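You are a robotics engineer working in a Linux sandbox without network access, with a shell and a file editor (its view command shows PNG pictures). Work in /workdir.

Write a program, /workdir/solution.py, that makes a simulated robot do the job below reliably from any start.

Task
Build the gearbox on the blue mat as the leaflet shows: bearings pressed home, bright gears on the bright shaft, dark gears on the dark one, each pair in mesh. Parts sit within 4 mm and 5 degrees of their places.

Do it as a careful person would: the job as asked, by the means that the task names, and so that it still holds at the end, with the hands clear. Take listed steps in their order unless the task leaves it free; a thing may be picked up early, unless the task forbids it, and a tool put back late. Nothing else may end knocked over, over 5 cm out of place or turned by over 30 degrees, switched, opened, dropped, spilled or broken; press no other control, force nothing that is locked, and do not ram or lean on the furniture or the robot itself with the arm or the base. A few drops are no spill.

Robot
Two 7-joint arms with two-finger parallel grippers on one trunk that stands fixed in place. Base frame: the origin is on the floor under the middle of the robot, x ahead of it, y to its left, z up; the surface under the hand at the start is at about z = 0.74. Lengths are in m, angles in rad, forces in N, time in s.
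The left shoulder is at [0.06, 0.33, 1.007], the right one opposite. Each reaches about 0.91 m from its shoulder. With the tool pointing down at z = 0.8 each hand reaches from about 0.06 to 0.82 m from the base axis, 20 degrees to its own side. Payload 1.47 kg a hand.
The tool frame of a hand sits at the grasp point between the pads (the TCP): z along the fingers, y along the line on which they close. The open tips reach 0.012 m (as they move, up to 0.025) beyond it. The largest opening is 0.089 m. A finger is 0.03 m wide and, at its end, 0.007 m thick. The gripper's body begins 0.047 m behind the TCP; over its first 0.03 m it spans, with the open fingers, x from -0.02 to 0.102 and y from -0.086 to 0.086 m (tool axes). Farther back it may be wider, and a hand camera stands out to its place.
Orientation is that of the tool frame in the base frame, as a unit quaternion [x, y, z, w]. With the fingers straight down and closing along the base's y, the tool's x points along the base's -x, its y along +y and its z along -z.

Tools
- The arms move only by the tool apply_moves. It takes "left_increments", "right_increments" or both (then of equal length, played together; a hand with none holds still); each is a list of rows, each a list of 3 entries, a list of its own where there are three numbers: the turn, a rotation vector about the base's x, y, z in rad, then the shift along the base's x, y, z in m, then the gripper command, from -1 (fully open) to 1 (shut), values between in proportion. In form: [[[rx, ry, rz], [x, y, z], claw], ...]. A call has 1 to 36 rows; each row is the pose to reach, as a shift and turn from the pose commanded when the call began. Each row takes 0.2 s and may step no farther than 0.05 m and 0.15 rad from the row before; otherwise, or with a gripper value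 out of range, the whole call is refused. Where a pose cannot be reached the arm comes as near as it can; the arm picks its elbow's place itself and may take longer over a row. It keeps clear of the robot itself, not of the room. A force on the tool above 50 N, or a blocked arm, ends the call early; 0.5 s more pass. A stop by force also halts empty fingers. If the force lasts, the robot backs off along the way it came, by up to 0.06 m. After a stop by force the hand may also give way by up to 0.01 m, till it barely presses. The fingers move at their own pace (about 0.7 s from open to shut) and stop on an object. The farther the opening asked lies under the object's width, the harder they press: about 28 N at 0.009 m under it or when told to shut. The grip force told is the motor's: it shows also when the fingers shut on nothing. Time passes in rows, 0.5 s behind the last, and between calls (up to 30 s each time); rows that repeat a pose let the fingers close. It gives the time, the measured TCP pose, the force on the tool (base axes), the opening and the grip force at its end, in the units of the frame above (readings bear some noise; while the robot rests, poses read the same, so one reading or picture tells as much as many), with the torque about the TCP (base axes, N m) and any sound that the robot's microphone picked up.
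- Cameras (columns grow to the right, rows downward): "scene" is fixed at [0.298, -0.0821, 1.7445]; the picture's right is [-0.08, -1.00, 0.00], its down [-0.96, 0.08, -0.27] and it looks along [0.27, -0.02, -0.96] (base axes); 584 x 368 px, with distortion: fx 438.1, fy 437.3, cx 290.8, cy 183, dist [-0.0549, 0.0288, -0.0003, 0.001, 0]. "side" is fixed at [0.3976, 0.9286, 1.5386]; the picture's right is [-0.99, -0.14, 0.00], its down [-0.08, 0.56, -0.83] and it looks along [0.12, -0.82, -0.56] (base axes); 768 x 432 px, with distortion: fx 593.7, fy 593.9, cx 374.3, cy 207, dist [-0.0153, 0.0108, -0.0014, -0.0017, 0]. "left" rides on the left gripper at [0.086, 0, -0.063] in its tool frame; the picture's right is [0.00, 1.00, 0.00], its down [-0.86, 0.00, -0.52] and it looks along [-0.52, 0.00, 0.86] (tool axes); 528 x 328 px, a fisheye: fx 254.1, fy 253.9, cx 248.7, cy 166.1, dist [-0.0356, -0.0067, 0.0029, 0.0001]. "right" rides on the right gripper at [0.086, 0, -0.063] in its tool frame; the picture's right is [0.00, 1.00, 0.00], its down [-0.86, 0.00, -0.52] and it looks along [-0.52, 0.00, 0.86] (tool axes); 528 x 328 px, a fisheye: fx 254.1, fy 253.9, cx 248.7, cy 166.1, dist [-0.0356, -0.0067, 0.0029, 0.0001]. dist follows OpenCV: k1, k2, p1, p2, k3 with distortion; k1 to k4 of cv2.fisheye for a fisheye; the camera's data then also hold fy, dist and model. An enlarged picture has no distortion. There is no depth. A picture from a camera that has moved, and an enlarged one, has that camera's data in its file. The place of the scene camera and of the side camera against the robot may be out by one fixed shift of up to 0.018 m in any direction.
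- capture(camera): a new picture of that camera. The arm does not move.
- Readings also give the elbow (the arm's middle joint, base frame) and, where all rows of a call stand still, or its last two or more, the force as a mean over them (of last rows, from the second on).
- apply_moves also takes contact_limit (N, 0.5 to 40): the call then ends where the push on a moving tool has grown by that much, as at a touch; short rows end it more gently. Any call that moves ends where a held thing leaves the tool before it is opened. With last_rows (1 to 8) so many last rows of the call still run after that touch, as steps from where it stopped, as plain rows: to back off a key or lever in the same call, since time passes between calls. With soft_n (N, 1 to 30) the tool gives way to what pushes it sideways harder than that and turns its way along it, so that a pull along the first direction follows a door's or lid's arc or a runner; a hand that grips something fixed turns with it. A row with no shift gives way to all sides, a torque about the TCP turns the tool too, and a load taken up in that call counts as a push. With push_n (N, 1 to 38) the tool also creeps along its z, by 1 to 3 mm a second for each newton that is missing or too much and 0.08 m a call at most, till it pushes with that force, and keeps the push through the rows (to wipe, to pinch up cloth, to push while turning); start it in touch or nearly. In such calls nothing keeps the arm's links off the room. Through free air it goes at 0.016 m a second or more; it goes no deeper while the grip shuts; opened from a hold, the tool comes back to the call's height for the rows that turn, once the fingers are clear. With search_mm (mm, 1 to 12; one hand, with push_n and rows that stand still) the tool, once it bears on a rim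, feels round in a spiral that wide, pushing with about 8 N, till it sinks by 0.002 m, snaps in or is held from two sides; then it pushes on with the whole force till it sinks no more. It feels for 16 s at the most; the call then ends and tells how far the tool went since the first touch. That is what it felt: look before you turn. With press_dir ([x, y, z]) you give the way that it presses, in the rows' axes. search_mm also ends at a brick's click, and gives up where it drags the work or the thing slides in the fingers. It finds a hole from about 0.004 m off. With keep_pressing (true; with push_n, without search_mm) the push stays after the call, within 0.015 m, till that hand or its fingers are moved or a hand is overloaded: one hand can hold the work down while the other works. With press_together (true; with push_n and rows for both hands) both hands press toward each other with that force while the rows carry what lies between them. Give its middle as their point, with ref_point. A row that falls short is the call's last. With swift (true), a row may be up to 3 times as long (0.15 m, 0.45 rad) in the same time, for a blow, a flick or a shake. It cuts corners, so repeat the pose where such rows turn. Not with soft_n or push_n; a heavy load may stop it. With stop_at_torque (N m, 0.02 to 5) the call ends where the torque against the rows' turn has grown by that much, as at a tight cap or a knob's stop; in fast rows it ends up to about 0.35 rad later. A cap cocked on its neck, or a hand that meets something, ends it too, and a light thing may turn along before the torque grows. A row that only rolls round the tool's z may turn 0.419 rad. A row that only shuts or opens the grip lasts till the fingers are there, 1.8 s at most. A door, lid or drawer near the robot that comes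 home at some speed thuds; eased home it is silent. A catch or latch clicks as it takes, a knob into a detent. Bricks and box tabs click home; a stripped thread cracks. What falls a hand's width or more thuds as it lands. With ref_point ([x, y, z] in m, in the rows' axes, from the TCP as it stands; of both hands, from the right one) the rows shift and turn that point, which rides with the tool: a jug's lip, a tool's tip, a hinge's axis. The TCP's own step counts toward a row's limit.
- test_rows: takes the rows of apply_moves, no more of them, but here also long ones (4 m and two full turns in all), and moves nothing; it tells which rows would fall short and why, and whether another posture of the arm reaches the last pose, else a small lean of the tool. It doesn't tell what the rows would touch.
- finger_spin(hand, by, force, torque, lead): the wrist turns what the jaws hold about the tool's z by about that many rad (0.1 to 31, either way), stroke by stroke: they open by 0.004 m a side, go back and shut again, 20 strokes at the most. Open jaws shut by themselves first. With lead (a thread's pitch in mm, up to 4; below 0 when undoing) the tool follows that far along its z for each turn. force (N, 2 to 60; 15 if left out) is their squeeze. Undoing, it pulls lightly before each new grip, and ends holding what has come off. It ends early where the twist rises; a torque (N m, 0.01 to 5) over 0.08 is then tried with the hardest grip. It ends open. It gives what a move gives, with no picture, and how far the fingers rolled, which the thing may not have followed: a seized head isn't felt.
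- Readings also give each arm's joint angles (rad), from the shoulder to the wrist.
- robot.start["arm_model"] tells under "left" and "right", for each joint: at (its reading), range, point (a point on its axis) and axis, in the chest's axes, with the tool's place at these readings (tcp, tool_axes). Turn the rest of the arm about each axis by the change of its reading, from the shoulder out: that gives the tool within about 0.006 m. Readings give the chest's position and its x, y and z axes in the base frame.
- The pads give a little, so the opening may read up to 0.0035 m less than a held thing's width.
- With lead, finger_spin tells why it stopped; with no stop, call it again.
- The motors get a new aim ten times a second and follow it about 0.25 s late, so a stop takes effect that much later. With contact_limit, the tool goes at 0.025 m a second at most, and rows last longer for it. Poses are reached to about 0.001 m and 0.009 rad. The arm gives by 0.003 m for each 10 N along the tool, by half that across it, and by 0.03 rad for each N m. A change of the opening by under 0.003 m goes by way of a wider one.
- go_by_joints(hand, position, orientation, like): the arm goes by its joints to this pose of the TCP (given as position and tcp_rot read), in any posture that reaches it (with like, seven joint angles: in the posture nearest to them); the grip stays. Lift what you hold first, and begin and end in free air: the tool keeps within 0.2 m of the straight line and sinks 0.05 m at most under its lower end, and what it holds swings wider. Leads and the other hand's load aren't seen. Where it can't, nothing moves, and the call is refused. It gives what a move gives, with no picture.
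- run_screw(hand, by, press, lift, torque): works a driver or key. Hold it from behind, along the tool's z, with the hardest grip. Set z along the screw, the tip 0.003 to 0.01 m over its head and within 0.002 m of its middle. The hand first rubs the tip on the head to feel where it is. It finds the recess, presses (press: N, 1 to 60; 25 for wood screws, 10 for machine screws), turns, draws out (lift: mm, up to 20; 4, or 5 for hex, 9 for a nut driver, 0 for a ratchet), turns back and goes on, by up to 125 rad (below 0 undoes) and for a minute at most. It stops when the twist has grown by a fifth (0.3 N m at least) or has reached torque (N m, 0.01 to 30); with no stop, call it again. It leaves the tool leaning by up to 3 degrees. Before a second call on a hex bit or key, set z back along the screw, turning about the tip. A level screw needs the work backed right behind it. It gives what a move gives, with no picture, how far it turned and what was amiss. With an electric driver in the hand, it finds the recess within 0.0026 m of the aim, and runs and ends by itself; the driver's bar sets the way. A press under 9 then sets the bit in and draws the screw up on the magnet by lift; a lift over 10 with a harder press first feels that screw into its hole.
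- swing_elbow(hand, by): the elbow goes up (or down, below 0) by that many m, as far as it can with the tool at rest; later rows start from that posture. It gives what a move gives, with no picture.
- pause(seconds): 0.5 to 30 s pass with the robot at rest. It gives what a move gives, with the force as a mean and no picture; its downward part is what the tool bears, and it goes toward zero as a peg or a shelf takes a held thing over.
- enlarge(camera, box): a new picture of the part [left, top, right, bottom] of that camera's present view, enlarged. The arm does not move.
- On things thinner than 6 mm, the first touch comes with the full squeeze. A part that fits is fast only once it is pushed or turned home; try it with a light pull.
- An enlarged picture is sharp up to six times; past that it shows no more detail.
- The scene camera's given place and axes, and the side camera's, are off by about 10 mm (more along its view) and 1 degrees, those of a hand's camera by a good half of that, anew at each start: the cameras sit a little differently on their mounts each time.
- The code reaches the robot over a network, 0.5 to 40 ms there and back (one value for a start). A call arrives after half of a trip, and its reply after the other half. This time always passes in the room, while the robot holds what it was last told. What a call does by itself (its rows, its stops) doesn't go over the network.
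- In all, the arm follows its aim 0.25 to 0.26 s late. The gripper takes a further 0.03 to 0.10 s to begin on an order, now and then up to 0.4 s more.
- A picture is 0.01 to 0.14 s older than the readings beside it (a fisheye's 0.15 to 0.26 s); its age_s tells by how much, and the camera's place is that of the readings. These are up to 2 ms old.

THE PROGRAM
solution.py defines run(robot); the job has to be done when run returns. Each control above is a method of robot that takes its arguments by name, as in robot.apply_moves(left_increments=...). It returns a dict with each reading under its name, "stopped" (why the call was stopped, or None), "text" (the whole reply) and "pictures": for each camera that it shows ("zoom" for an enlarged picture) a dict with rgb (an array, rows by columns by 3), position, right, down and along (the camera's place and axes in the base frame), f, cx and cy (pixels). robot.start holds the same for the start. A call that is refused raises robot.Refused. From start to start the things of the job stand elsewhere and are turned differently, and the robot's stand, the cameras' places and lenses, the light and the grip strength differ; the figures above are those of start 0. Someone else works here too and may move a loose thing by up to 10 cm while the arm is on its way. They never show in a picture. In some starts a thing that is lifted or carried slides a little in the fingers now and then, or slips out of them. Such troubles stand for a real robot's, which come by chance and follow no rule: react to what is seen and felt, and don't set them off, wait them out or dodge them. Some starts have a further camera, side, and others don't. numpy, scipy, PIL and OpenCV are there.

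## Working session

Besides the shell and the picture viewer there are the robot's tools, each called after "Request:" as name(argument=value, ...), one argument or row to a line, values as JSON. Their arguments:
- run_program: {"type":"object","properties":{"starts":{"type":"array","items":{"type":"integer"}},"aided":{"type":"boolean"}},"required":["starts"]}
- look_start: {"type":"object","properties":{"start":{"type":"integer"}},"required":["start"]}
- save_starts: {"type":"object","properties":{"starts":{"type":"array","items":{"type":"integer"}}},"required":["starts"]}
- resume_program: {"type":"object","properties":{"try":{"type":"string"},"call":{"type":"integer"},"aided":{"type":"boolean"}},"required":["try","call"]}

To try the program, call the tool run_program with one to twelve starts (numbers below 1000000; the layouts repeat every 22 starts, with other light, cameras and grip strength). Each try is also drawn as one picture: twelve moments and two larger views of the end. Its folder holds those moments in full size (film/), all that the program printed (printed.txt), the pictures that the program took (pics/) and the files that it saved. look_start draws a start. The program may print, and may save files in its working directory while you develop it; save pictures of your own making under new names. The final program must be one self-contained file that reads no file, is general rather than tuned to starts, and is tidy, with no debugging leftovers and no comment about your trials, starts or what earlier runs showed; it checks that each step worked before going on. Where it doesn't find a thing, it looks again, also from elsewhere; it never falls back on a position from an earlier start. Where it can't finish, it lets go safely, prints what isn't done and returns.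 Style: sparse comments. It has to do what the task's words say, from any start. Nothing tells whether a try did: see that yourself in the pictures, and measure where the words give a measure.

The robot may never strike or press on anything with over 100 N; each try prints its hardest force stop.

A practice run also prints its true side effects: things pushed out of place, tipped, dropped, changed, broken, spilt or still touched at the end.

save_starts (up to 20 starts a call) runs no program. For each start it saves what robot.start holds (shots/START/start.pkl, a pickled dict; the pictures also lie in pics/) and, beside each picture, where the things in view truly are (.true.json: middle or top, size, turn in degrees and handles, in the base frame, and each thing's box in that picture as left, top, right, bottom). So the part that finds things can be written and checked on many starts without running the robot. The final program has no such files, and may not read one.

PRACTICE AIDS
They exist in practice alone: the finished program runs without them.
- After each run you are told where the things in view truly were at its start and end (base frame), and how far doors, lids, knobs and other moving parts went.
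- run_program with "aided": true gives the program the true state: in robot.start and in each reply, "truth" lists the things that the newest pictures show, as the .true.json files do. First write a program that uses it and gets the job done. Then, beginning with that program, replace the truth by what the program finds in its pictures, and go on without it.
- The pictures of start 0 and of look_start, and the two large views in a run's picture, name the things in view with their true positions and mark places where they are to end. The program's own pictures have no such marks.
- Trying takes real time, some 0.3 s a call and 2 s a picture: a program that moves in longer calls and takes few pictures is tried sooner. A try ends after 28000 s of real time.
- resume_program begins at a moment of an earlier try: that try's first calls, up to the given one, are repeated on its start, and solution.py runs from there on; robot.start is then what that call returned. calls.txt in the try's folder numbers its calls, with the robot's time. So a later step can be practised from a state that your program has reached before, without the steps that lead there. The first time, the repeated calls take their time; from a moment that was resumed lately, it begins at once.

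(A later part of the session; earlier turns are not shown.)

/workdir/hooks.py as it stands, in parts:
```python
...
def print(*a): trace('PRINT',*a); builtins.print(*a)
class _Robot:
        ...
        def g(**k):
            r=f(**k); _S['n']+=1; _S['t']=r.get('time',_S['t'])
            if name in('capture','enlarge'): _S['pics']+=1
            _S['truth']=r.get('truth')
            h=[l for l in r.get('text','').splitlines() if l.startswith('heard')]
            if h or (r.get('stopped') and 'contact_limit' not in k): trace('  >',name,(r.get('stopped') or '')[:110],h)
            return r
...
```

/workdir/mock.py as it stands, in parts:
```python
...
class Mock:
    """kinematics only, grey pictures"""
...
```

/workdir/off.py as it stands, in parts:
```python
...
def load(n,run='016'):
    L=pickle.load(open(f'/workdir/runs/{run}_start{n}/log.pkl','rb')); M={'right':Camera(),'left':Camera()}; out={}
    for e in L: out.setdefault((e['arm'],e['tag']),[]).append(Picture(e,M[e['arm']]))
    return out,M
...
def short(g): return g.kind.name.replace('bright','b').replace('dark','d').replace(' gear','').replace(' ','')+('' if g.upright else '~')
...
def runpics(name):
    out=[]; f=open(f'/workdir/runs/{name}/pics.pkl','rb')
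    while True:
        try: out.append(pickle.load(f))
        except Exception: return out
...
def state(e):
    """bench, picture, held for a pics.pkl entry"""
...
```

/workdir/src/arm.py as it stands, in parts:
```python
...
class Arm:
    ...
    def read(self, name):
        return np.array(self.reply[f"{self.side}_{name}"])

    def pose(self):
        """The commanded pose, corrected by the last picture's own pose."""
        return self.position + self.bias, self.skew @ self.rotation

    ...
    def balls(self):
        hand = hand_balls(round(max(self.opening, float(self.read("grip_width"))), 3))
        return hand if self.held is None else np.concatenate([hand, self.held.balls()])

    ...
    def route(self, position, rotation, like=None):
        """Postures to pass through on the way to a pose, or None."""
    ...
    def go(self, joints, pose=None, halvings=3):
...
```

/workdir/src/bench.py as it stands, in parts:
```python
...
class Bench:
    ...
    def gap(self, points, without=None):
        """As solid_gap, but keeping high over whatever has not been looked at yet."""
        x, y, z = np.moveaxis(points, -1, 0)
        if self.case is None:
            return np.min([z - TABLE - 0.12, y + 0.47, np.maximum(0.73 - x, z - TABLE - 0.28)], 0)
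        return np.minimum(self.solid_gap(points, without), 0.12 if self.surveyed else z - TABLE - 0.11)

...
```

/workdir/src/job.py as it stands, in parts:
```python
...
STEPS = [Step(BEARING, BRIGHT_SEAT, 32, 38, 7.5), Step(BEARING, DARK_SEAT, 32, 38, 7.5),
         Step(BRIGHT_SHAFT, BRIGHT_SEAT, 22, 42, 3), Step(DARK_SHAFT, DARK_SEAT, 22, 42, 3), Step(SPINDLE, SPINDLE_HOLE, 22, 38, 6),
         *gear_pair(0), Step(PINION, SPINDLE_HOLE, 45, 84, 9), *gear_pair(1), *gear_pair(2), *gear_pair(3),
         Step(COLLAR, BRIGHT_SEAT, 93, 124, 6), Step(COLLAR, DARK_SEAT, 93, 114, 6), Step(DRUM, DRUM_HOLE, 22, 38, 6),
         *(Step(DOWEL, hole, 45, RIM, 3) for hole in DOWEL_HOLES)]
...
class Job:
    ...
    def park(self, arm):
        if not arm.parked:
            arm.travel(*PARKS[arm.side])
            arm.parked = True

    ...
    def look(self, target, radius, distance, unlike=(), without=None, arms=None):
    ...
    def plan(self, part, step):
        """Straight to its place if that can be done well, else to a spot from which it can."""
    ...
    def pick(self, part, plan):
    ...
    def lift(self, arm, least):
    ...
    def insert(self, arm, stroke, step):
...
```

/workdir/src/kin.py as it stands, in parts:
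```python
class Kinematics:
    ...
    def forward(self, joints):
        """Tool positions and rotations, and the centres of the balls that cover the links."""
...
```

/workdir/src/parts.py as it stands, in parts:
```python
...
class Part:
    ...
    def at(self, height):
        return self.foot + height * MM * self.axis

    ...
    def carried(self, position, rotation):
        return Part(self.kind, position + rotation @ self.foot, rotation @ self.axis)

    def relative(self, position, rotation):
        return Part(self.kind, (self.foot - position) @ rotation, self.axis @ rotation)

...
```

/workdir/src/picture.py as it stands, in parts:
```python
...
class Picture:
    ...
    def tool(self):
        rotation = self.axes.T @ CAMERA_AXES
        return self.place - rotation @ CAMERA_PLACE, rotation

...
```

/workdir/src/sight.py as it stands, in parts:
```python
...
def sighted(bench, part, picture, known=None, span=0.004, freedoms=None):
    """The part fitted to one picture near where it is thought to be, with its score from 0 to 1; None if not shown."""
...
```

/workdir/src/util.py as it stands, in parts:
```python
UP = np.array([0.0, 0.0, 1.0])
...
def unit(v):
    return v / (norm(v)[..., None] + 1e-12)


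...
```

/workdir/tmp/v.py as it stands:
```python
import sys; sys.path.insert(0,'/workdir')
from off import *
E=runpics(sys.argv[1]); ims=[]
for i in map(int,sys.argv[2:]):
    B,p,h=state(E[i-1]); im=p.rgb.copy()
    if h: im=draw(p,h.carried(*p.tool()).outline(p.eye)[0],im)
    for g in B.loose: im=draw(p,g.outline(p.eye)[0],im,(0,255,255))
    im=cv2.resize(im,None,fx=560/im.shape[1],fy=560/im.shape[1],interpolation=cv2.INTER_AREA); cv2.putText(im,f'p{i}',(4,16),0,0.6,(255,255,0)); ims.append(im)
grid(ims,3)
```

```bash
cd /workdir && f(){ grep -vE "truth| loose " runs/018_start$1/log.txt | sed -E 's/ +/ /g' | cut -c1-190; }; echo == 2; f 2 | tail -24; echo == 3; f 3 | grep -A14 "STEP spindle 0" | head -16;  f 3 | grep -E "plan spindle"; echo == 15; f 15 | sed -n '/STEP dark green gear 0/,/STEP bright blue gear 3/p;/STEP shift drum 0/,/STEP dowel/p' | grep -v " search "
```

```text
== 2
674s #414 p143 > apply_moves stopped in row 2 (right hand): it sank and bears again, or is held from two sides; the commanded pose is now t []
674s #414 p143 searched [ -0.17 0.63 -15.23]
675s #415 p143 lowered False 0.00 [-0.3 0.02 2.99]
679s #418 p144 seated shiftdrum@[ 654.3 -144.4 763.5] s0.55x1 1.35
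679s #418 p144 STEP dowel 0
681s #420 p145 plan dowel@[567. 2.1 740.1] s0.66x12 right c0.1 [c0.1 yaw5.50 p-0.00 o20 d0.0] [c0.0 yaw5.50 p-0.00 o14 d0.0] to [ 563. -105. 785.] 1
686s #423 p146 hover dowel@[567.5 1.8 740.1] s0.79x1 [ 0.44 -0.34 0. ]
689s #425 p146 gripped 10.20 10.00 [-0.02 -0.08 35.93] [-0.5 -0.8 -0.6]
695s #430 p148 load dowel@[ 563.4 -105.2 810.1] s0.42x1 [-0.15 -0.1 -2.06] [0.26 0. 0. ]
695s #431 p149 case offset [0.07 0.03 0.37] [-0.03 0.07 -0.37] 72 0.94
698s #432 p149 lowered False 0.00 [-1.34 -0.21 0.3 ]
701s #435 p150 seated dowel@[ 563. -105.5 785.9] s0.66x1 0.78
701s #435 p150 STEP dowel 0
703s #437 p151 plan dowel@[726.6 -50.8 740.1] s0.73x11 right c0.3 [c0.3 yaw5.50 p0.12 o20 d0.0] [c0.1 yaw5.63 p0.12 o14 d0.0] to [ 660. -230. 785.] 1
707s #440 p152 hover dowel@[727.7 -51.2 740.1] s0.81x1 [ 1.11 -0.41 0. ]
710s #442 p152 gripped 10.20 10.00 [ 1.36 0.13 35.85] [-0.4 0.1 0.9]
715s #447 p154 load dowel@[ 659.3 -229.7 804.1] s0.40x1 [-0.23 -0.31 0.84] [ 0.79 -0. -0.09]
715s #448 p155 case offset [-0.35 0.25 0.21] [ 0.4 -0.01 -0.26] 90 0.89
718s #449 p155 lowered True 8.85 [-0.47 -0.56 -0.34]
735s #450 p155 searched [-0.89 0.82 -2.76]
737s #451 p155 lowered False 0.00 [ -1.62 -4.84 -12.33]
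740s #454 p156 seated dowel@[ 659.5 -229.8 786.8] s0.23x1 1.65
744s #455 p156 PRINT The gearbox is built.
744s #455 p156 END real 875.86 cpu 125.09
== 3
256s #120 p43 STEP spindle 0
263s #122 p44 plan spindle@[ 509.4 -393.5 740.2] s0.52x4 right c0.7 [c0.6 yaw0.39 p-0.00 o23 d0.0] [c0.0 yaw0.00 p-0.00 o18 d0.0] to [ 681. -158. 762.] 1
268s #125 p45 hover spindle@[ 507.5 -396.1 740.2] s0.00x1 [-1.88 -2.52 0. ]
268s #125 p45 PRINT spindle: it has been moved
268s #125 p45 STEP spindle 1
268s #125 p45 search 0 0.94 ['spindle'] 0
271s #127 p46 search 1 0.72 ['spindle'] 0
275s #129 p47 search 2 0.48 ['spindle'] 0
275s #129 p47 search 3 0.46 ['spindle'] 0
280s #131 p48 search 4 0.34 ['spindle'] 0
280s #131 p48 search 5 0.33 ['spindle'] 0
280s #131 p48 search 6 0.31 ['spindle'] 0
285s #133 p49 search 7 0.26 ['spindle'] 0
292s #136 p50 search 8 0.21 ['spindle'] 0
297s #139 p51 search 9 0.17 ['spindle'] 0
263s #122 p44 plan spindle@[ 509.4 -393.5 740.2] s0.52x4 right c0.7 [c0.6 yaw0.39 p-0.00 o23 d0.0] [c0.0 yaw0.00 p-0.00 o18 d0.0] to [ 681. -158. 762.] 1
647s #270 p110 plan spindle~@[ 775.2 -402.9 760.6] s0.41x3 None 1
650s #272 p111 plan spindle~@[ 775.1 -407.3 760.6] s0.41x4 None 1
652s #274 p112 plan spindle~@[ 774.8 -407.4 760.6] s0.41x5 None 1
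655s #276 p113 plan spindle~@[ 775. -407.4 760.6] s0.41x6 None 1
== 15
466s #282 p95 STEP dark green gear 0
469s #284 p96 plan dgreen@[688.9 54.6 739.7] s0.79x5 right c0.4 [c0.3 yaw4.32 p-0.12 o56 d0.0] [c0.0 yaw4.45 p-0.12 o51 d0.0] to [ 654. -119. 809.] 1
472s #287 p97 hover dgreen@[689.5 53.8 739.7] s0.80x1 [ 0.61 -0.85 0. ]
476s #289 p97 gripped 46.40 46.40 [-4.31 -0.07 25.86] [-0.6 -0.3 0.7]
483s #295 p99 load dgreen@[ 655.9 -112.2 866.9] s0.21x1 [4.71 0.05 4.12] [-1.2 0. -0.13]
483s #296 p100 case offset [0.11 0.21 0.42] [ 0.28 0.05 -0.39] 120 0.94
484s #297 p100 lowered True 65.98 [ 0.5 -0.54 -0.14]
501s #298 p100 searched [-1.28 -2.66 -2.9 ]
505s #299 p100 lowered True 23.59 [ 0.82 0.64 -1.01]
508s #300 p100 lowered True 23.69 [ 0.53 -0.57 0.37]
510s #301 p100 > apply_moves stopped in row 8 (right hand): the force on the tool changed by as much as was asked; the commanded pose now l ['heard: pop']
510s #301 p100 lowered True 23.48 [-0.75 0.04 -1.41]
512s #302 p100 lowered True 23.59 [ 0.44 0.53 -0.75]
512s #302 p100 PRINT dark green gear: it would not go in
514s #303 p100 > apply_moves ['heard: snap']
516s #305 p101 load dgreen@[512.3 -15.2 787.2] s0.00x1 [ 5.03 -0.27 -1.13] [0.88 0. 0.11]
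520s #306 p101 lowered True 0.71 [0.52 0.7 0.67]
523s #308 p101 STEP dark green gear 1
526s #312 p103 plan dgreen@[474.8 -40.9 739.7] s0.63x2 right c0.1 [c0.0 yaw3.80 p-0.00 o56 d0.0] [c0.1 yaw4.45 p-0.00 o51 d0.0] to [ 654. -119. 809.] 1
530s #315 p104 hover dgreen@[474.7 -41.6 739.7] s0.53x1 [-0.09 -0.69 0. ]
533s #317 p104 gripped 46.50 46.40 [-0.06 0.01 25.88] [ 0.9 0.3 -0.9]
538s #322 p106 load dgreen@[ 653.6 -117.2 866.2] s0.51x1 [ 0.25 -0.04 -0.5 ] [-0.09 0. -0. ]
538s #323 p107 case offset [0.11 0.03 0.74] [ 0.06 0.1 -0.74] 125 0.95
542s #324 p107 lowered False 0.00 [ 0.53 -0.35 0.5 ]
545s #327 p108 seated dgreen@[ 653.8 -118.9 808.3] s0.36x1 -0.40
545s #327 p108 STEP bright blue gear 0
546s #329 p109 plan bblue@[569.5 109.7 739.7] s0.90x5 right c0.0 [c0.0 yaw4.58 p-0.00 o55 d0.0] [c0.0 yaw4.58 p-0.00 o49 d0.0] to [654. -79. 821.] 1
551s #332 p110 hover bblue@[569.1 109.9 739.7] s0.80x1 [-0.32 0.17 0. ]
555s #334 p110 gripped 34.70 44.60 [-0.1 -0.06 26.14] [0.1 0.6 0.4]
557s #336 p110 PRINT bright blue gear: the fingers did not close on it
557s #336 p110 STEP bright blue gear 1
562s #340 p112 plan bblue@[661.9 73.1 739.7] s0.94x2 right c0.4 [c0.3 yaw4.45 p-0.12 o55 d0.0] [c0.0 yaw4.45 p-0.12 o49 d0.0] to [654. -79. 821.] 1
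565s #342 p113 hover bblue@[661.9 72.6 739.7] s0.77x1 [-0.04 -0.46 0. ]
569s #344 p113 gripped 44.40 44.60 [-4.23 -0.04 26.13] [-0.2 -0.1 1.5]
572s #346 p114 > apply_moves stopped in row 6 (right hand): the held thing left the tool; the commanded pose is now the measured one []
572s #346 p114 PRINT bright blue gear: the lift was stopped: stopped in row 6 (right hand): the held thing left the tool; the commanded pose is now the measured one
572s #346 p114 STEP bright blue gear 2
573s #347 p114 > go_by_joints stopped (right hand): the held thing left the tool; the commanded pose is now the measured one []
573s #347 p114 PRINT bright blue gear: the right arm was stopped on its way: stopped (right hand): the held thing left the tool; the commanded pose is now the measured one
573s #347 p114 STEP bright blue gear 3
687s #435 p143 STEP shift drum 0
694s #437 p144 plan shiftdrum@[ 625.5 -313.6 739.7] s0.57x5 right c0.2 [c0.1 yaw0.65 p-0.00 o42 d0.0] [c0.0 yaw0.13 p-0.00 o36 d0.0] to [704. -94. 762.] 1
698s #440 p145 hover shiftdrum@[ 627.9 -313.1 739.7] s0.63x1 [2.34 0.43 0. ]
702s #442 p145 gripped 31.70 32.00 [-0.4 -0.2 74.9] [-0.6 -0.1 -0.4]
707s #445 p146 > go_by_joints stopped (right hand): the held thing left the tool; the commanded pose is now the measured one ['heard: thud']
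707s #445 p146 PRINT shift drum: the right arm was stopped on its way: stopped (right hand): the held thing left the tool; the commanded pose is now the measured one
707s #445 p146 STEP shift drum 1
777s #471 p158 plan shiftdrum@[ 628.8 -309.6 739.7] s0.56x3 right c0.2 [c0.1 yaw1.44 p-0.00 o42 d0.0] [c0.1 yaw0.13 p-0.00 o36 d0.0] to [704. -94. 762.] 1
780s #474 p159 hover shiftdrum@[ 628.9 -307.1 739.7] s0.61x1 [0.02 2.42 0. ]
785s #476 p159 gripped 31.10 32.00 [-0.02 -0.17 74.9 ] [ 0.4 0.8 -0.1]
794s #481 p161 load shiftdrum@[701.5 -93.2 791.7] s0.54x1 [ 2.36 -0.1 -2.3 ] [0.3 0. 0. ]
794s #482 p162 case offset [-0.08 -0.08 0.38] [ 0.09 -0.07 -0.38] 57 0.97
797s #483 p162 lowered True 14.57 [ 0.65 -0.31 2.4 ]
814s #484 p162 searched [ 2.52 3.76 -1.3 ]
817s #485 p162 lowered True 12.19 [ 0.65 -0.42 -0.22]
819s #486 p162 lowered True 12.10 [-0.3 -0.56 1.3 ]
822s #487 p162 lowered True 11.21 [0.39 0.24 0.79]
824s #488 p162 lowered True 9.71 [0.91 1.1 1.69]
824s #488 p162 PRINT shift drum: it would not go in
831s #491 p163 load shiftdrum@[517.1 -19.3 787. ] s0.06x1 [-0.72 -0.21 -2.59] [-0.73 0. 0. ]
835s #492 p163 lowered False 0.00 [ 0.62 -0.72 2.2 ]
837s #494 p163 STEP shift drum 2
850s #500 p166 plan shiftdrum~@[530.5 -14.3 755.7] s0.45x3 right c0.9 [c0.4 yaw3.53 p-1.05 o46 d0.0] [c0.5 yaw0.00 p0.52 o36 d1.5] to [704. -94. 762.] 1
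863s #504 p167 hover shiftdrum~@[530.7 -14.4 755.7] s0.38x1 [ 0.11 -0.08 0. ]
867s #506 p167 gripped 31.30 32.00 [25.87 0.29 66.56] [0.7 0.6 0.8]
870s #508 p168 refused 3 [ 1.03 0.22 -0.17 2.72 0.53 -0.85 -0.08] [ 0.88 0.47 -0.56 1.74 0.07 0.52 -2.76] it found no way there; nothing moved
876s #512 p169 load shiftdrum@[702.1 -92.9 784.3] s0.00x1 [2.2 0.07 2.61] [-0.06 0. 0.04]
878s #514 p170 lowered False 0.00 [ 1.33 -0.5 0.51]
881s #517 p171 seated shiftdrum@[703.8 -94. 763.5] s0.34x1 1.79
881s #517 p171 STEP dowel 0
```

```bash
cd /workdir && timeout 100 python tmp/v.py 018_start15 98 99 110 161 163 167 && cp tmp/m.png tmp/m1.png && timeout 100 python tmp/v.py 018_start3 44 45 46 47 48 113 && cp tmp/m.png tmp/m2.png; timeout 100 python tmp/v.py 018_start2 153 154 155 156 148 150
```

```text
(no output)
```

View /workdir/tmp/m1.png

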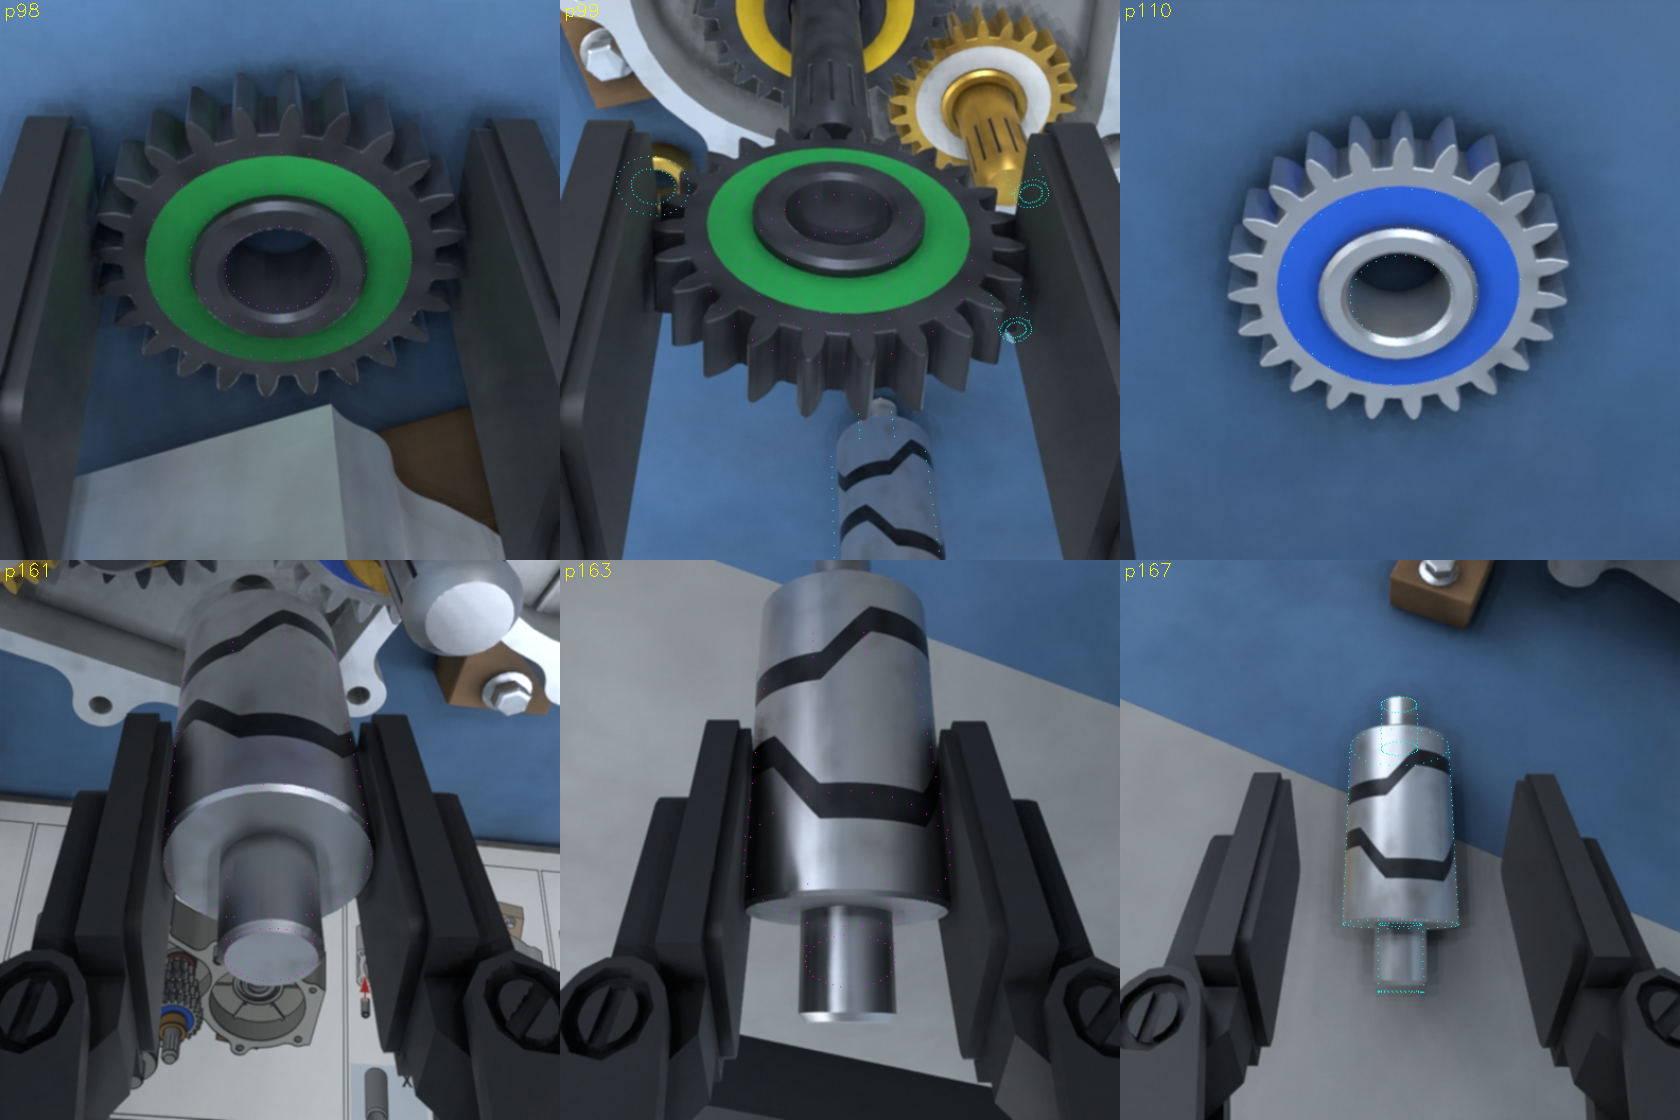

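View /workdir/tmp/m2.png

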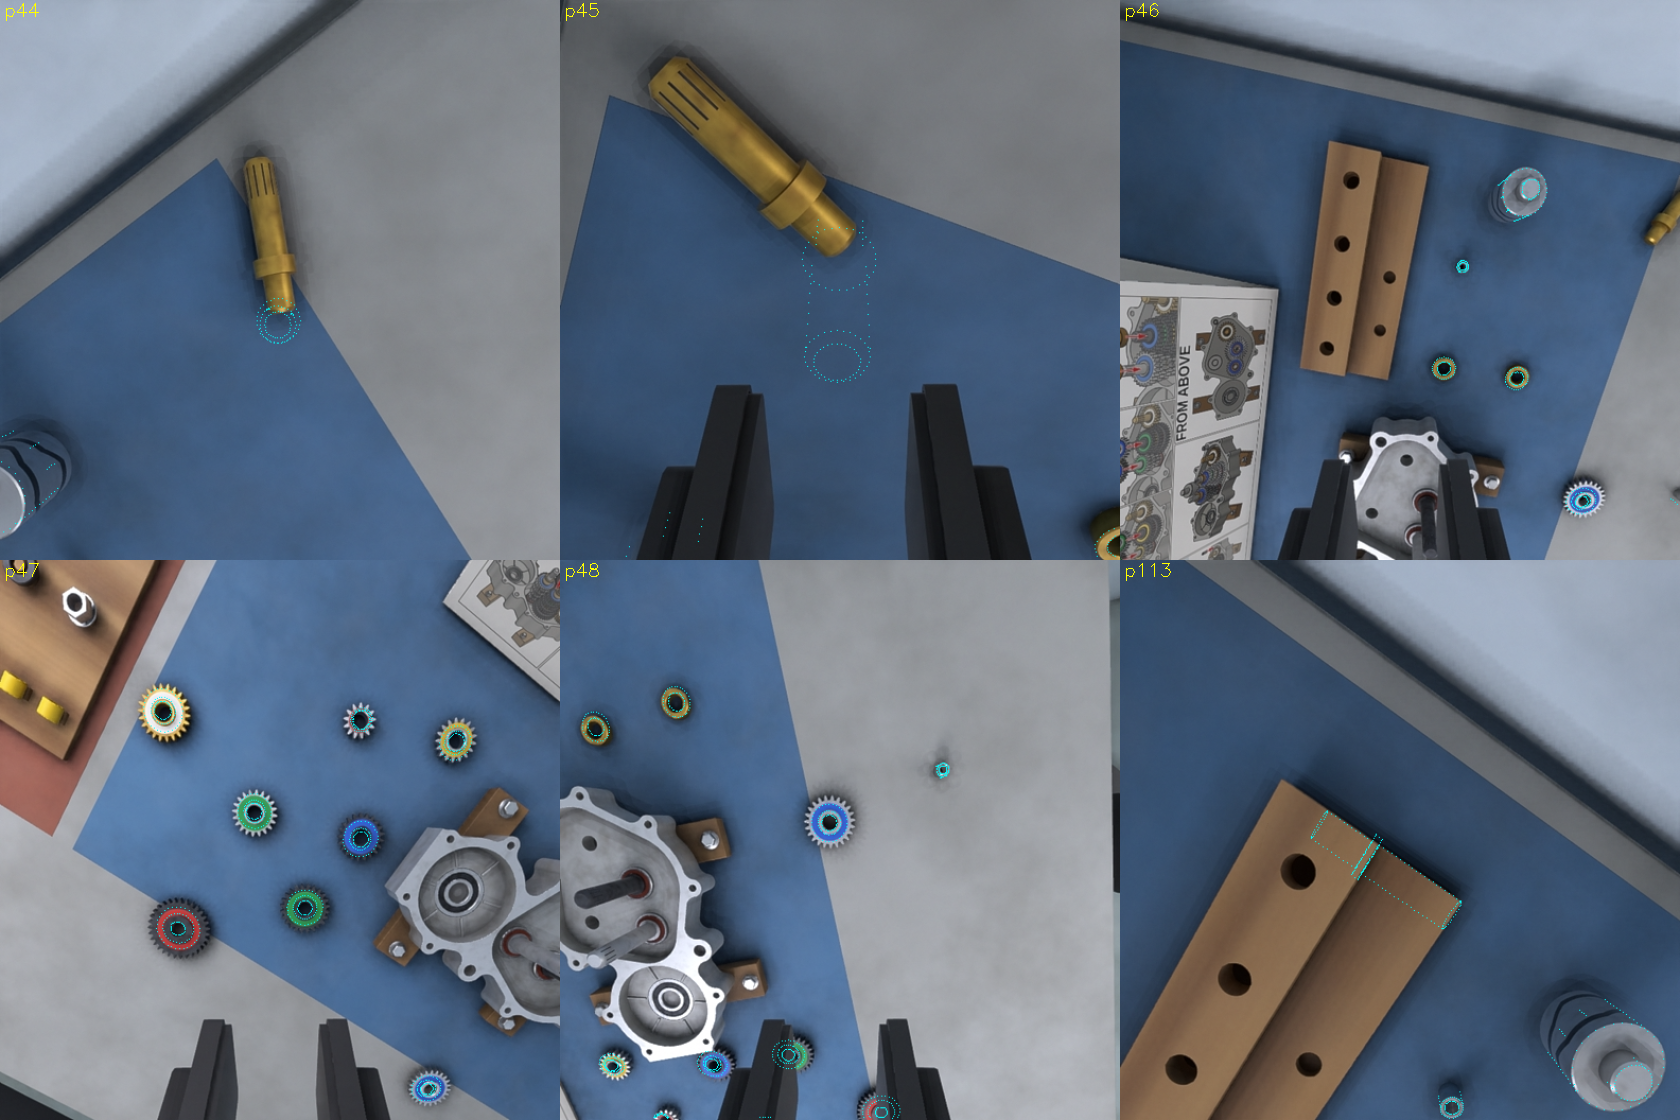

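```bash
cd /workdir && cat > tmp/tr.py <<'EOF'
import sys; sys.path.insert(0,'/workdir')
from off import *
E=runpics(sys.argv[1]); last={}
for i,e in enumerate(E,1):
    T=e.get('truth') or []; T=T.get('things',T) if isinstance(T,dict) else T
    for t in T:
        if sys.argv[2] in t['name'] and last.get(t['name'])!=(t['centre'],t['tilt']): print('p',i,'call',e['n'],t['name'],t['centre'],t['tilt'],t['yaw']); last[t['name']]=(t['centre'],t['tilt'])
        elif sys.argv[2] in t['name']: print(' seen',i,end='')
EOF
timeout 60 python tmp/tr.py 018_start3 spindle | head -5; grep -vE "truth| loose " runs/018_start3/log.txt | sed -E 's/ +/ /g' | cut -c1-150 | grep -E "plan|STEP|search" | head -24; timeout 60 python tmp/tr.py 018_start0 "long bright" | tail -3 | cut -c1-200
```

```text
p 1 call 4 short yellow-plated spindle [0.514, -0.39, 0.771] 0 167.0
 seen 2 seen 3 seen 4 seen 5 seen 6 seen 7 seen 8 seen 9 seen 10 seen 11 seen 12 seen 13 seen 14 seen 15 seen 16 seen 17 seen 18 seen 19 seen 20 seen 21 seen 22 seen 23 seen 24 seen 25 seen 26 seen 27 seen 28p 29 call 76 short yellow-plated spindle [0.499, -0.421, 0.748] 94 155.0
 seen 30 seen 31 seen 32 seen 33 seen 34 seen 35 seen 36 seen 37 seen 38 seen 39 seen 40 seen 41 seen 42 seen 43 seen 44 seen 45 seen 46 seen 47 seen 48 seen 49 seen 50 seen 51 seen 52 seen 53 seen 54 seen 55 seen 56 seen 57 seen 58 seen 59 seen 60 seen 61 seen 62 seen 63 seen 64 seen 65 seen 66 seen 67 seen 68 seen 69 seen 70 seen 71 seen 72 seen 73 seen 74 seen 75 seen 76 seen 77 seen 78 seen 79 seen 80 seen 81 seen 82 seen 83 seen 84 seen 85 seen 86 seen 87 seen 88 seen 89 seen 90 seen 91 seen 92 seen 93 seen 94 seen 95 seen 96 seen 97 seen 98 seen 99 seen 100 seen 101 seen 102 seen 103 seen 104 seen 105 seen 106 seen 107 seen 108 seen 109 seen 110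 seen 111 seen 112 seen 11335s #16 p7 search 0 0.68 ['bearing', 'bright shaft', 'dark shaft', 'spindle', 'bright red gear', 'dark red gear', 'kick pinion', 'dark yellow gear', '
43s #18 p8 search 1 0.54 ['bright shaft', 'dark shaft', 'spindle', 'bright red gear', 'dark red gear', 'kick pinion', 'dark yellow gear', 'bright gree
47s #20 p9 search 2 0.37 ['bright shaft', 'dark shaft', 'spindle', 'bright red gear', 'dark yellow gear', 'bright blue gear', 'shift drum', 'dowel'] 5
68s #30 p13 search 3 0.25 ['bright shaft', 'dark shaft', 'spindle', 'bright blue gear', 'shift drum', 'dowel'] 5
68s #30 p13 search 4 0.23 ['bright shaft', 'dark shaft', 'spindle', 'bright blue gear', 'shift drum', 'dowel'] 5
75s #33 p14 search 5 0.17 ['bright shaft', 'dark shaft', 'spindle', 'shift drum', 'dowel'] 6
107s #35 p15 search 6 0.16 ['spindle', 'shift drum', 'dowel'] 4
115s #37 p16 search 7 0.15 ['shift drum', 'dowel'] 3
120s #39 p17 search 8 0.15 ['dowel'] 2
124s #41 p18 search 9 0.14 ['dowel'] 1
131s #43 p19 STEP bearing 0
135s #45 p20 plan bearing@[ 592.2 -333.5 740.2] s0.88x5 right c1.0 [c0.2 yaw1.05 p-0.00 o38 d0.0] [c0.8 yaw5.10 p-0.00 o32 d3.0] to [653. -79. 772.] 1
168s #64 p25 STEP bearing 0
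173s #66 p26 plan bearing@[ 523.5 -369.3 740.2] s0.87x4 right c0.8 [c0.4 yaw4.58 p-0.00 o38 d0.0] [c0.4 yaw4.58 p-0.00 o32 d3.0] to [ 654. -119. 772.]
204s #85 p31 STEP bright shaft 0
207s #87 p32 plan bshaft@[ 772. -247. 745.2] s0.72x3 right c0.3 [c0.3 yaw0.39 p0.12 o23 d0.0] [c0.0 yaw0.65 p0.12 o18 d0.0] to [653. -79. 762.] 1
228s #102 p37 STEP dark shaft 0
231s #104 p38 plan dshaft@[ 772.2 -293. 745.2] s0.62x4 right c0.3 [c0.3 yaw6.02 p0.12 o23 d0.0] [c0.0 yaw6.02 p0.12 o18 d0.0] to [ 654. -119. 762.] 1
256s #120 p43 STEP spindle 0
263s #122 p44 plan spindle@[ 509.4 -393.5 740.2] s0.52x4 right c0.7 [c0.6 yaw0.39 p-0.00 o23 d0.0] [c0.0 yaw0.00 p-0.00 o18 d0.0] to [ 681. -158. 762.
268s #125 p45 STEP spindle 1
268s #125 p45 search 0 0.94 ['spindle'] 0
271s #127 p46 search 1 0.72 ['spindle'] 0
275s #129 p47 search 2 0.48 ['spindle'] 0
 seen 2 seen 3 seen 4 seen 5 seen 6 seen 7 seen 8 seen 9 seen 10 seen 11 seen 12 seen 13 seen 14 seen 15 seen 16 seen 17 seen 18 seen 19 seen 20 seen 21 seen 22 seen 23 seen 24 seen 25 seen 26 seen 27
p 33 call 94 long bright shaft [0.727, -0.255, 0.759] 106 157.0
 seen 34 seen 35 seen 36 seen 37 seen 38 seen 39 seen 40 seen 41 seen 42 seen 43 seen 44 seen 45 seen 46 seen 47 seen 48 seen 49 seen 50 seen 51 seen 52 seen 53 seen 54 seen 55 seen 56 seen 57 seen 58
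```

View /workdir/tmp/m.png

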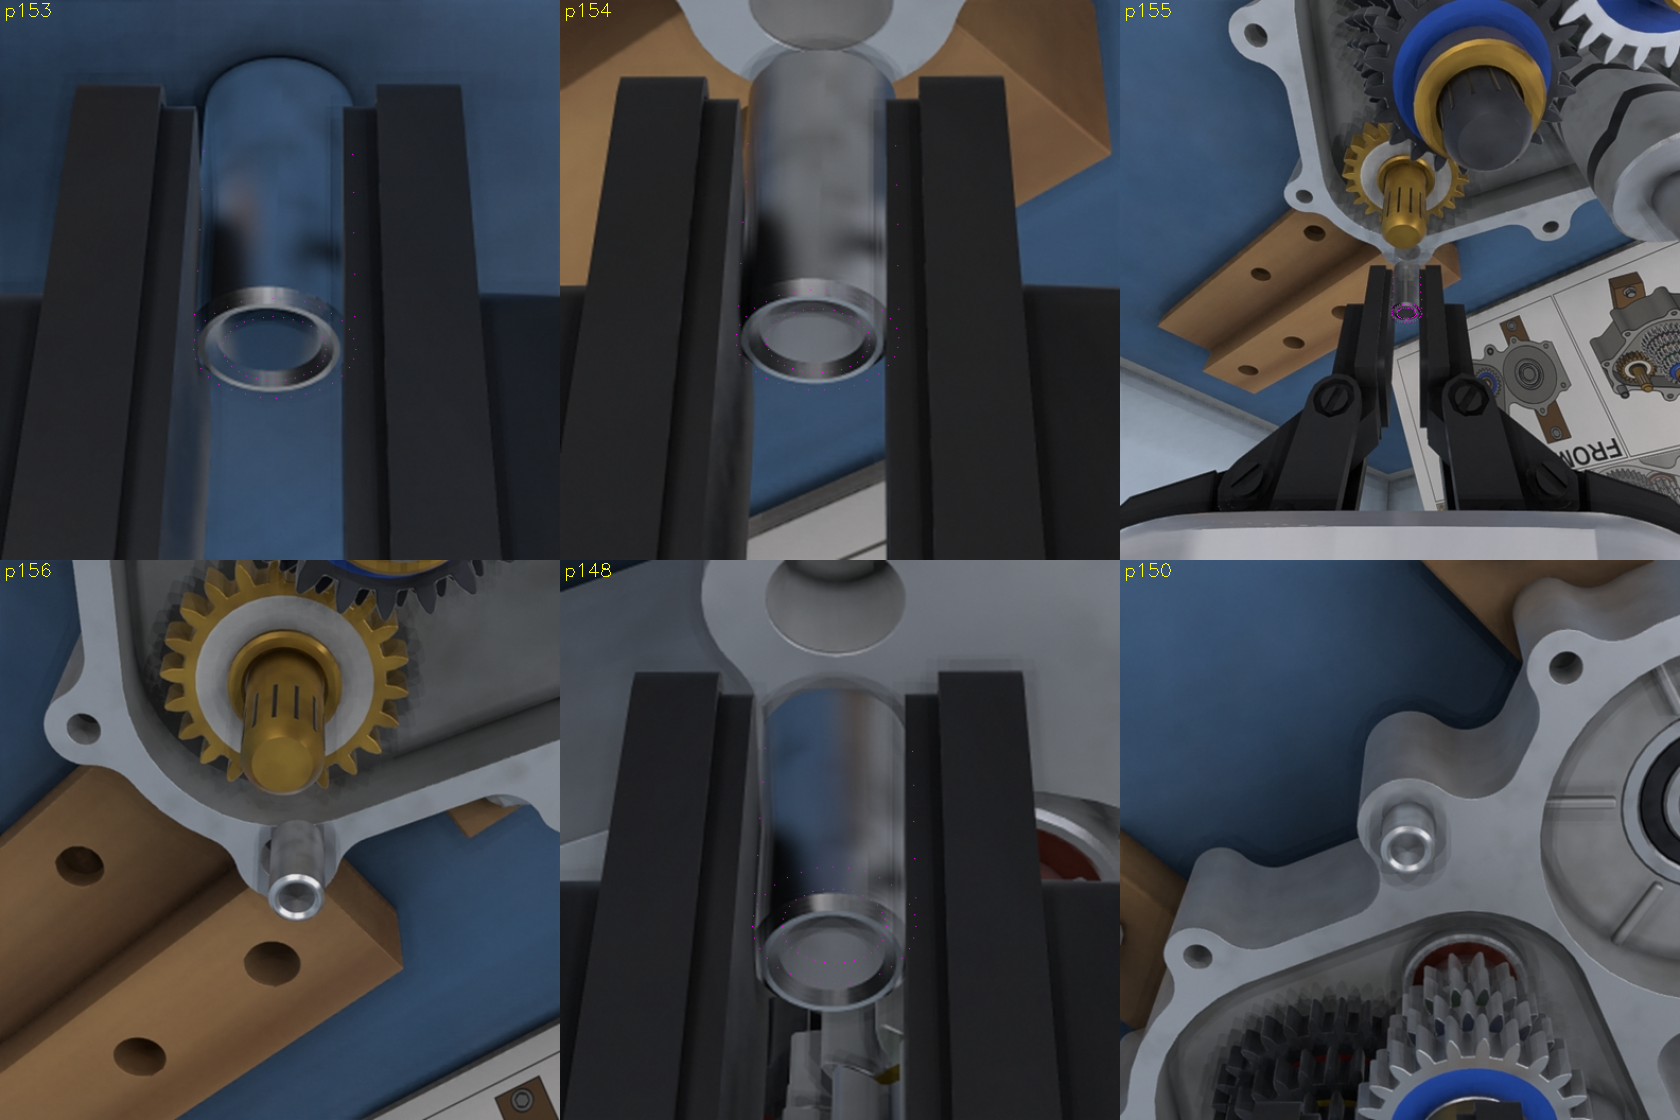

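```bash
cd /workdir && sed -n 285,297p runs/018_start15/calls.txt; cat > tmp/rf.py <<'EOF'
exec(open('/workdir/off.py').read())
def trace(*a): pass
from mock import Mock
n=15
E=runpics(f'018_start{n}'); B,p,h=state(E[96]); m=Mock(n%22,ns); J=Job(m); J.bench=J.right.bench=J.left.bench=B
st=STEPS[11]; print(st.kind.name)
part=[g for g in B.loose if g.kind==st.kind][0]; J.park(J.left); J.right.position,J.right.rotation=p.tool()
pl=J.plan(part,st); a=J.right
print(pl.pick.joints,pl.place.joints, pl.pick.position, pl.place.position+pl.place.rise*UP)
a.go(pl.pick.joints,(pl.pick.position,pl.pick.rotation)); B.loose.remove(part); a.held=part.relative(*a.pose()); a.opening=pl.width-0.01
J.lift(a,pl.pick.rise); q0=a.read('joint angles'); print('lifted',a.position*1e3,q0)
r=a.route(pl.place.position+pl.place.rise*UP,pl.place.rotation,pl.place.joints); print(r)
for q1 in r:
    Q=q0+np.linspace(0,1,15)[:,None]*(q1-q0); P,R,_=a.kinematics.forward(Q); q0=q1
    for x,y in zip(P,R): L=a.held.carried(x,y); b=L.balls(); print(L.foot*1e3,round((B.gap(b[:,:3])-b[:,3]).min()*1e3,1))
print([ (short(g),g.at(g.kind.height)*1e3) for g in B.fitted[2:4]])
print(E[98]['position'],state(E[98])[1].tool()[0])
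EOF
timeout 200 python tmp/rf.py
```

```text
285 470.9 s apply_moves
286 472.1 s go_by_joints
287 472.4 s enlarge
288 474.9 s apply_moves
289 476.0 s apply_moves
290 476.4 s enlarge
291 477.9 s apply_moves
292 480.0 s go_by_joints
293 482.1 s go_by_joints
294 482.8 s apply_moves
295 483.1 s enlarge
296 483.2 s enlarge
297 484.3 s apply_moves
dark green gear
[ 0.49  1.21  0.1   0.75 -0.02  1.09 -0.65] [ 0.19  0.64  0.16  1.56  0.01  0.88 -1.  ] [0.69 0.06 0.77] [ 0.65 -0.12  0.91]
lifted [689.3   55.7  810.89] [ 0.5   1.15  0.09  0.73 -0.01  1.17 -0.65]
[array([ 0.41,  0.69,  0.04,  0.94,  0.07,  1.43, -0.81]), array([ 0.2 ,  0.55,  0.14,  1.48,  0.03,  1.05, -1.  ])]
[688.86  54.6  784.7 ] -7.6
[689.31  49.48 800.18] 6.5
[689.37  44.17 815.59] 21.9
[689.03  38.66 830.91] 37.2
[688.29  32.98 846.12] 52.4
[687.15  27.13 861.22] 67.5
[685.6   21.13 876.2 ] 77.0
[683.66  14.97 891.05] 75.6
[681.31   8.69 905.75] 101.8
[678.56   2.27 920.29] 114.0
[675.41  -4.25 934.67] 114.0
[671.86 -10.88 948.86] 114.0
[667.92 -17.6  962.87] 114.0
[663.58 -24.4  976.69] 114.0
[658.85 -31.27 990.29] 114.0
[658.85 -31.27 990.29] 114.0
[661.   -37.53 982.63] 114.0
[662.75 -43.82 974.92] 114.0
[664.12 -50.13 967.17] 114.0
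[665.09 -56.46 959.4 ] 114.0
[665.67 -62.78 951.6 ] 114.0
[665.87 -69.11 943.79] 114.0
[665.68 -75.42 935.97] 114.0
[665.1  -81.72 928.16] 107.5
[664.15 -88.   920.35] 56.7
[662.82 -94.26 912.56] 48.9
[ 661.11 -100.49  904.79] 41.2
[ 659.03 -106.68  897.06] 33.6
[ 656.59 -112.83  889.35] 26.9
[ 653.78 -118.94  881.7 ] 22.2
[('bshaft', array([653.62, -79.18, 863.7 ])), ('dshaft', array([ 653.78, -118.92,  853.7 ]))]
[ 0.67 -0.04  0.97] [ 0.65 -0.12  0.9 ]
```

```bash
cd /workdir
cat > tmp/ld.py <<'EOF'
import sys; sys.path.insert(0,'/workdir')
from off import *
rows={}
for run in sys.argv[1:]:
  E=runpics(run); prev=None
  for i,e in enumerate(E,1):
    if not e['held']: prev=None; continue
    if i>2 and E[i-2]['held'] and E[i-3]['held']: continue
    B,p,h=state(e); pos,rot=p.tool(); load=h.carried(pos,rot); x,y,z=rot.T
    fr=np.array([[*(0.004*x),0,0,0],[*(0.004*z),0,0,0],[*(0.001*y),0,0,0],[0,0,0,*(0.03*y)]])
    f=sighted(B,load,p,span=0.004,freedoms=fr)
    if f is None: print(run,i,short(load),None); continue
    top=load.kind.marks[0][1]
    d=(f.at(top)-load.at(top))@rot*1e3; ray=unit((load.at(top)-p.eye)@rot)
    v=np.array([d@ray,d@np.cross([0,1,0],ray),d[1],np.cross(load.axis,f.axis)@y*57.3,f.score])
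    if prev is not None: rows.setdefault(short(load),[]).append((run[-2:],i,prev,v))
    prev=v
for k,L in rows.items():
    print(k,'along0',np.array([r[2][0] for r in L]).round(1),'dalong',np.array([r[3][0]-r[2][0] for r in L]).round(1),'across0',np.array([r[2][1] for r in L]).round(1),'dacross',np.array([r[3][1]-r[2][1] for r in L]).round(1),'dtilt',np.array([r[3][3]-r[2][3] for r in L]).round(0),'s',np.array([min(r[3][4],r[2][4]) for r in L]).round(1))
EOF
timeout 500 python tmp/ld.py 018_start2 018_start5 018_start15 018_start3 | sed -E 's/ +/ /g'; for n in 2 5 15; do grep -E "lowered|STEP" runs/018_start$n/log.txt | awk '/STEP/{s=$5" "$6" "$7} /lowered True/{print s, $6, $7,$8,$9,$10}' | tr '\n' ';'; echo; done
```

```text
018_start2 101 bgreen None
018_start2 135 collar None
018_start15 18 bearing None
018_start15 24 bearing None
018_start15 160 shiftdrum None
018_start3 22 bearing None
bearing along0 [ 0.4 0.7 -1. 3. 1.1] dalong [ 0.1 0.5 -0. -0.5 -0.8] across0 [-0.5 0.1 -0.1 -0.3 -0.7] dacross [ 0. -0.1 0.1 -0.2 -0. ] dtilt [-0. 1. -0. 1. 0.] s [0.4 0.4 0.5 0.4 0.5]
bshaft along0 [-3.7 -1.9 -0.3 -0.8] dalong [1. 0.8 0.2 0.3] across0 [ 0.5 0.2 -0. -1.1] dacross [ 0. 0. -0.1 0. ] dtilt [0. 0. 0. 0.] s [0.6 0.7 0.6 0.6]
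dshaft along0 [-0.4 -1.5 0.1 2. ] dalong [ 0.9 0.9 -0.7 -2.2] across0 [-1.4 0.1 0. -0.9] dacross [-0. 0. -0. 0.1] dtilt [-0. 0. 1. -0.] s [0.2 0.4 0.5 0.5]
spindle along0 [ 0.1 -0.5 -0.4] dalong [0.3 0.1 0.1] across0 [-0.5 -0.7 -0.6] dacross [ 0. -0. 0.1] dtilt [ 0. -0. 0.] s [0.7 0.1 0.5]
bred along0 [-3.7 -4.4 -3.9 -2.6] dalong [-0.1 0. -0.1 0.1] across0 [ 0.4 -0.7 0.2 1.2] dacross [0. 0.1 0. 0. ] dtilt [-0. -1. -0. -0.] s [0.6 0.3 0.5 0.6]
dred along0 [ 2.2 -0.4 -1. ] dalong [ 0.1 0.3 -0.1] across0 [ 1.6 0.2 -0.1] dacross [-0. -0. 0.] dtilt [ 0. -0. 0.] s [0.5 0.3 0.4]
kickpinion along0 [3.4 3.3 1.8 2.7] dalong [-0.1 0.1 0.3 -0. ] across0 [ 0.5 1.2 -1.8 -0.1] dacross [0. 0. 0. 0.] dtilt [ 0. -0. -0. -0.] s [0.6 0.5 0.6 0.6]
byellow along0 [-0.4 -1. 0.3] dalong [ 0.3 -0.3 -1.3] across0 [ 0.6 -0.4 1.1] dacross [-0. -0. -0.1] dtilt [0. 1. 1.] s [0.6 0.5 0.6]
dyellow along0 [1.6 0.4 2.7] dalong [ 0.1 -0.5 -0. ] across0 [0.2 0.3 0.6] dacross [0. 0. 0.] dtilt [0. 0. 0.] s [0.7 0.3 0.7]
bgreen along0 [-3.8 -3.6 -5.2 -4.1 -3.4] dalong [0. 0.2 0.2 0.2 0.1] across0 [ 1. -0.4 -0.5 0.4 1.5] dacross [-0. 0. 0. 0. 0.1] dtilt [-0. -0. -0. -0. -0.] s [0.7 0.5 0.7 0.6 0.6]
dgreen along0 [ 0.2 0.6 0.2 -0.2 -0.5] dalong [ 2.5 0.2 -0. 1.9 0.1] across0 [-0.5 -1.3 1. -0.5 -0.2] dacross [ 2.3 0. 0. 5.4 -0. ] dtilt [ 0. -0. -0. -1. -0.] s [0.5 0.5 0.6 0.1 0.5]
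bblue along0 [-1.7 -2.1 -1. ] dalong [ 0. 0.1 -0. ] across0 [ 0.6 -0.6 -0.3] dacross [ 0. 0.1 -0. ] dtilt [0. 0. 0.] s [0.7 0.6 0.7]
dblue along0 [1.4 1.5 0.3 1.7] dalong [-0.3 -0.1 -0.1 -0.2] across0 [ 0.1 -0.4 0.2 0.9] dacross [-0. -0.1 -0. 0. ] dtilt [ 0. -0. -0. 0.] s [0.3 0.6 0.5 0.5]
collar along0 [-1.6 -1.7 -2. -2.2 1.2 -1. ] dalong [-0.2 -0.3 0.4 -0.1 -0.7 0.1] across0 [-0.6 1. -0.4 -0.4 0. -0.2] dacross [-0. 0. 0. 0. 0. -0.] dtilt [ 0. 0. -0. 0. 1. -0.] s [0.6 0.6 0. 0.6 0.6 0.5]
shiftdrum along0 [-1.9 0.3 -0.2] dalong [-0.2 0.1 -0. ] across0 [-0.8 -0.1 3.3] dacross [ 0. -0. 0.1] dtilt [0. 0. 1.] s [0.5 0.6 0. ]
dowel along0 [ 3.3 7.9 5.7 3.9 -0.1 -1.1] dalong [ 1.4 -0.6 -8.5 2.3 0.1 -0.6] across0 [-1.6 -0.5 -0.4 -0.5 1.3 0.1] dacross [-1.3 1.2 -0.9 0.1 0. 0. ] dtilt [-1. -1. 2. 0. 0. 1.] s [0.1 0. 0.3 0.4 0.5 0.4]
bearing 0  1.67 [-0.76 0.01 -0.3 ];dark shaft 0 18.86 [ 0.17 1.29 -0.8;kick pinion 0 1.56 [ 0.22 -0.21 -0.34];dark yellow gear 1.02 [-0.21 0.39 -0.15] ;bright green gear 1.64 [0.32 0.74 0.8 ];bright green gear 1.79 [-0.35 0.35 -0.4 ];dark green gear 2.92 [-0.82 0.42 -0.9 ];shift drum 0 15.47 [-0.45 0.5 2. ];dowel 0  8.85 [-0.47 -0.56 -0.34] ;
bright yellow gear 0.00 [ 0.14 -0.56 -1.;shift drum 0 17.76 [0.03 0.1 2. ];dowel 0  9.93 [-0.08 -0.42 -0.19] ;dowel 0  9.25 [0.23 0.66 0.88] ;
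dark red gear 4.59 [-0.38 -0.17 1.6 ];bright yellow gear 1.52 [-1.56 -0.01 -1. ];dark yellow gear 2.28 [ 1.42 0.32 -0.37];bright green gear 1.68 [-1.06 -0.43 0.7 ];dark green gear 65.98 [ 0.5 -0.54 -0.14];dark green gear 23.59 [ 0.82 0.64 -1.01];dark green gear 23.69 [ 0.53 -0.57 0.37];dark green gear 23.48 [-0.75 0.04 -1.41] ;dark green gear 23.59 [ 0.44 0.53 -0.75];dark green gear 0.71 [0.52 0.7 0.67] ;shift drum 1 14.57 [ 0.65 -0.31 2.4;shift drum 1 12.19 [ 0.65 -0.42 -0.22];shift drum 1 12.10 [-0.3 -0.56 1.3 ];shift drum 1 11.21 [0.39 0.24 0.79] ;shift drum 1 9.71 [0.91 1.1 1.69] ;dowel 0  11.90 [0.24 0.27 0.9 ];dowel 0  11.11 [ 0.78 -0.62 -0.5;
```

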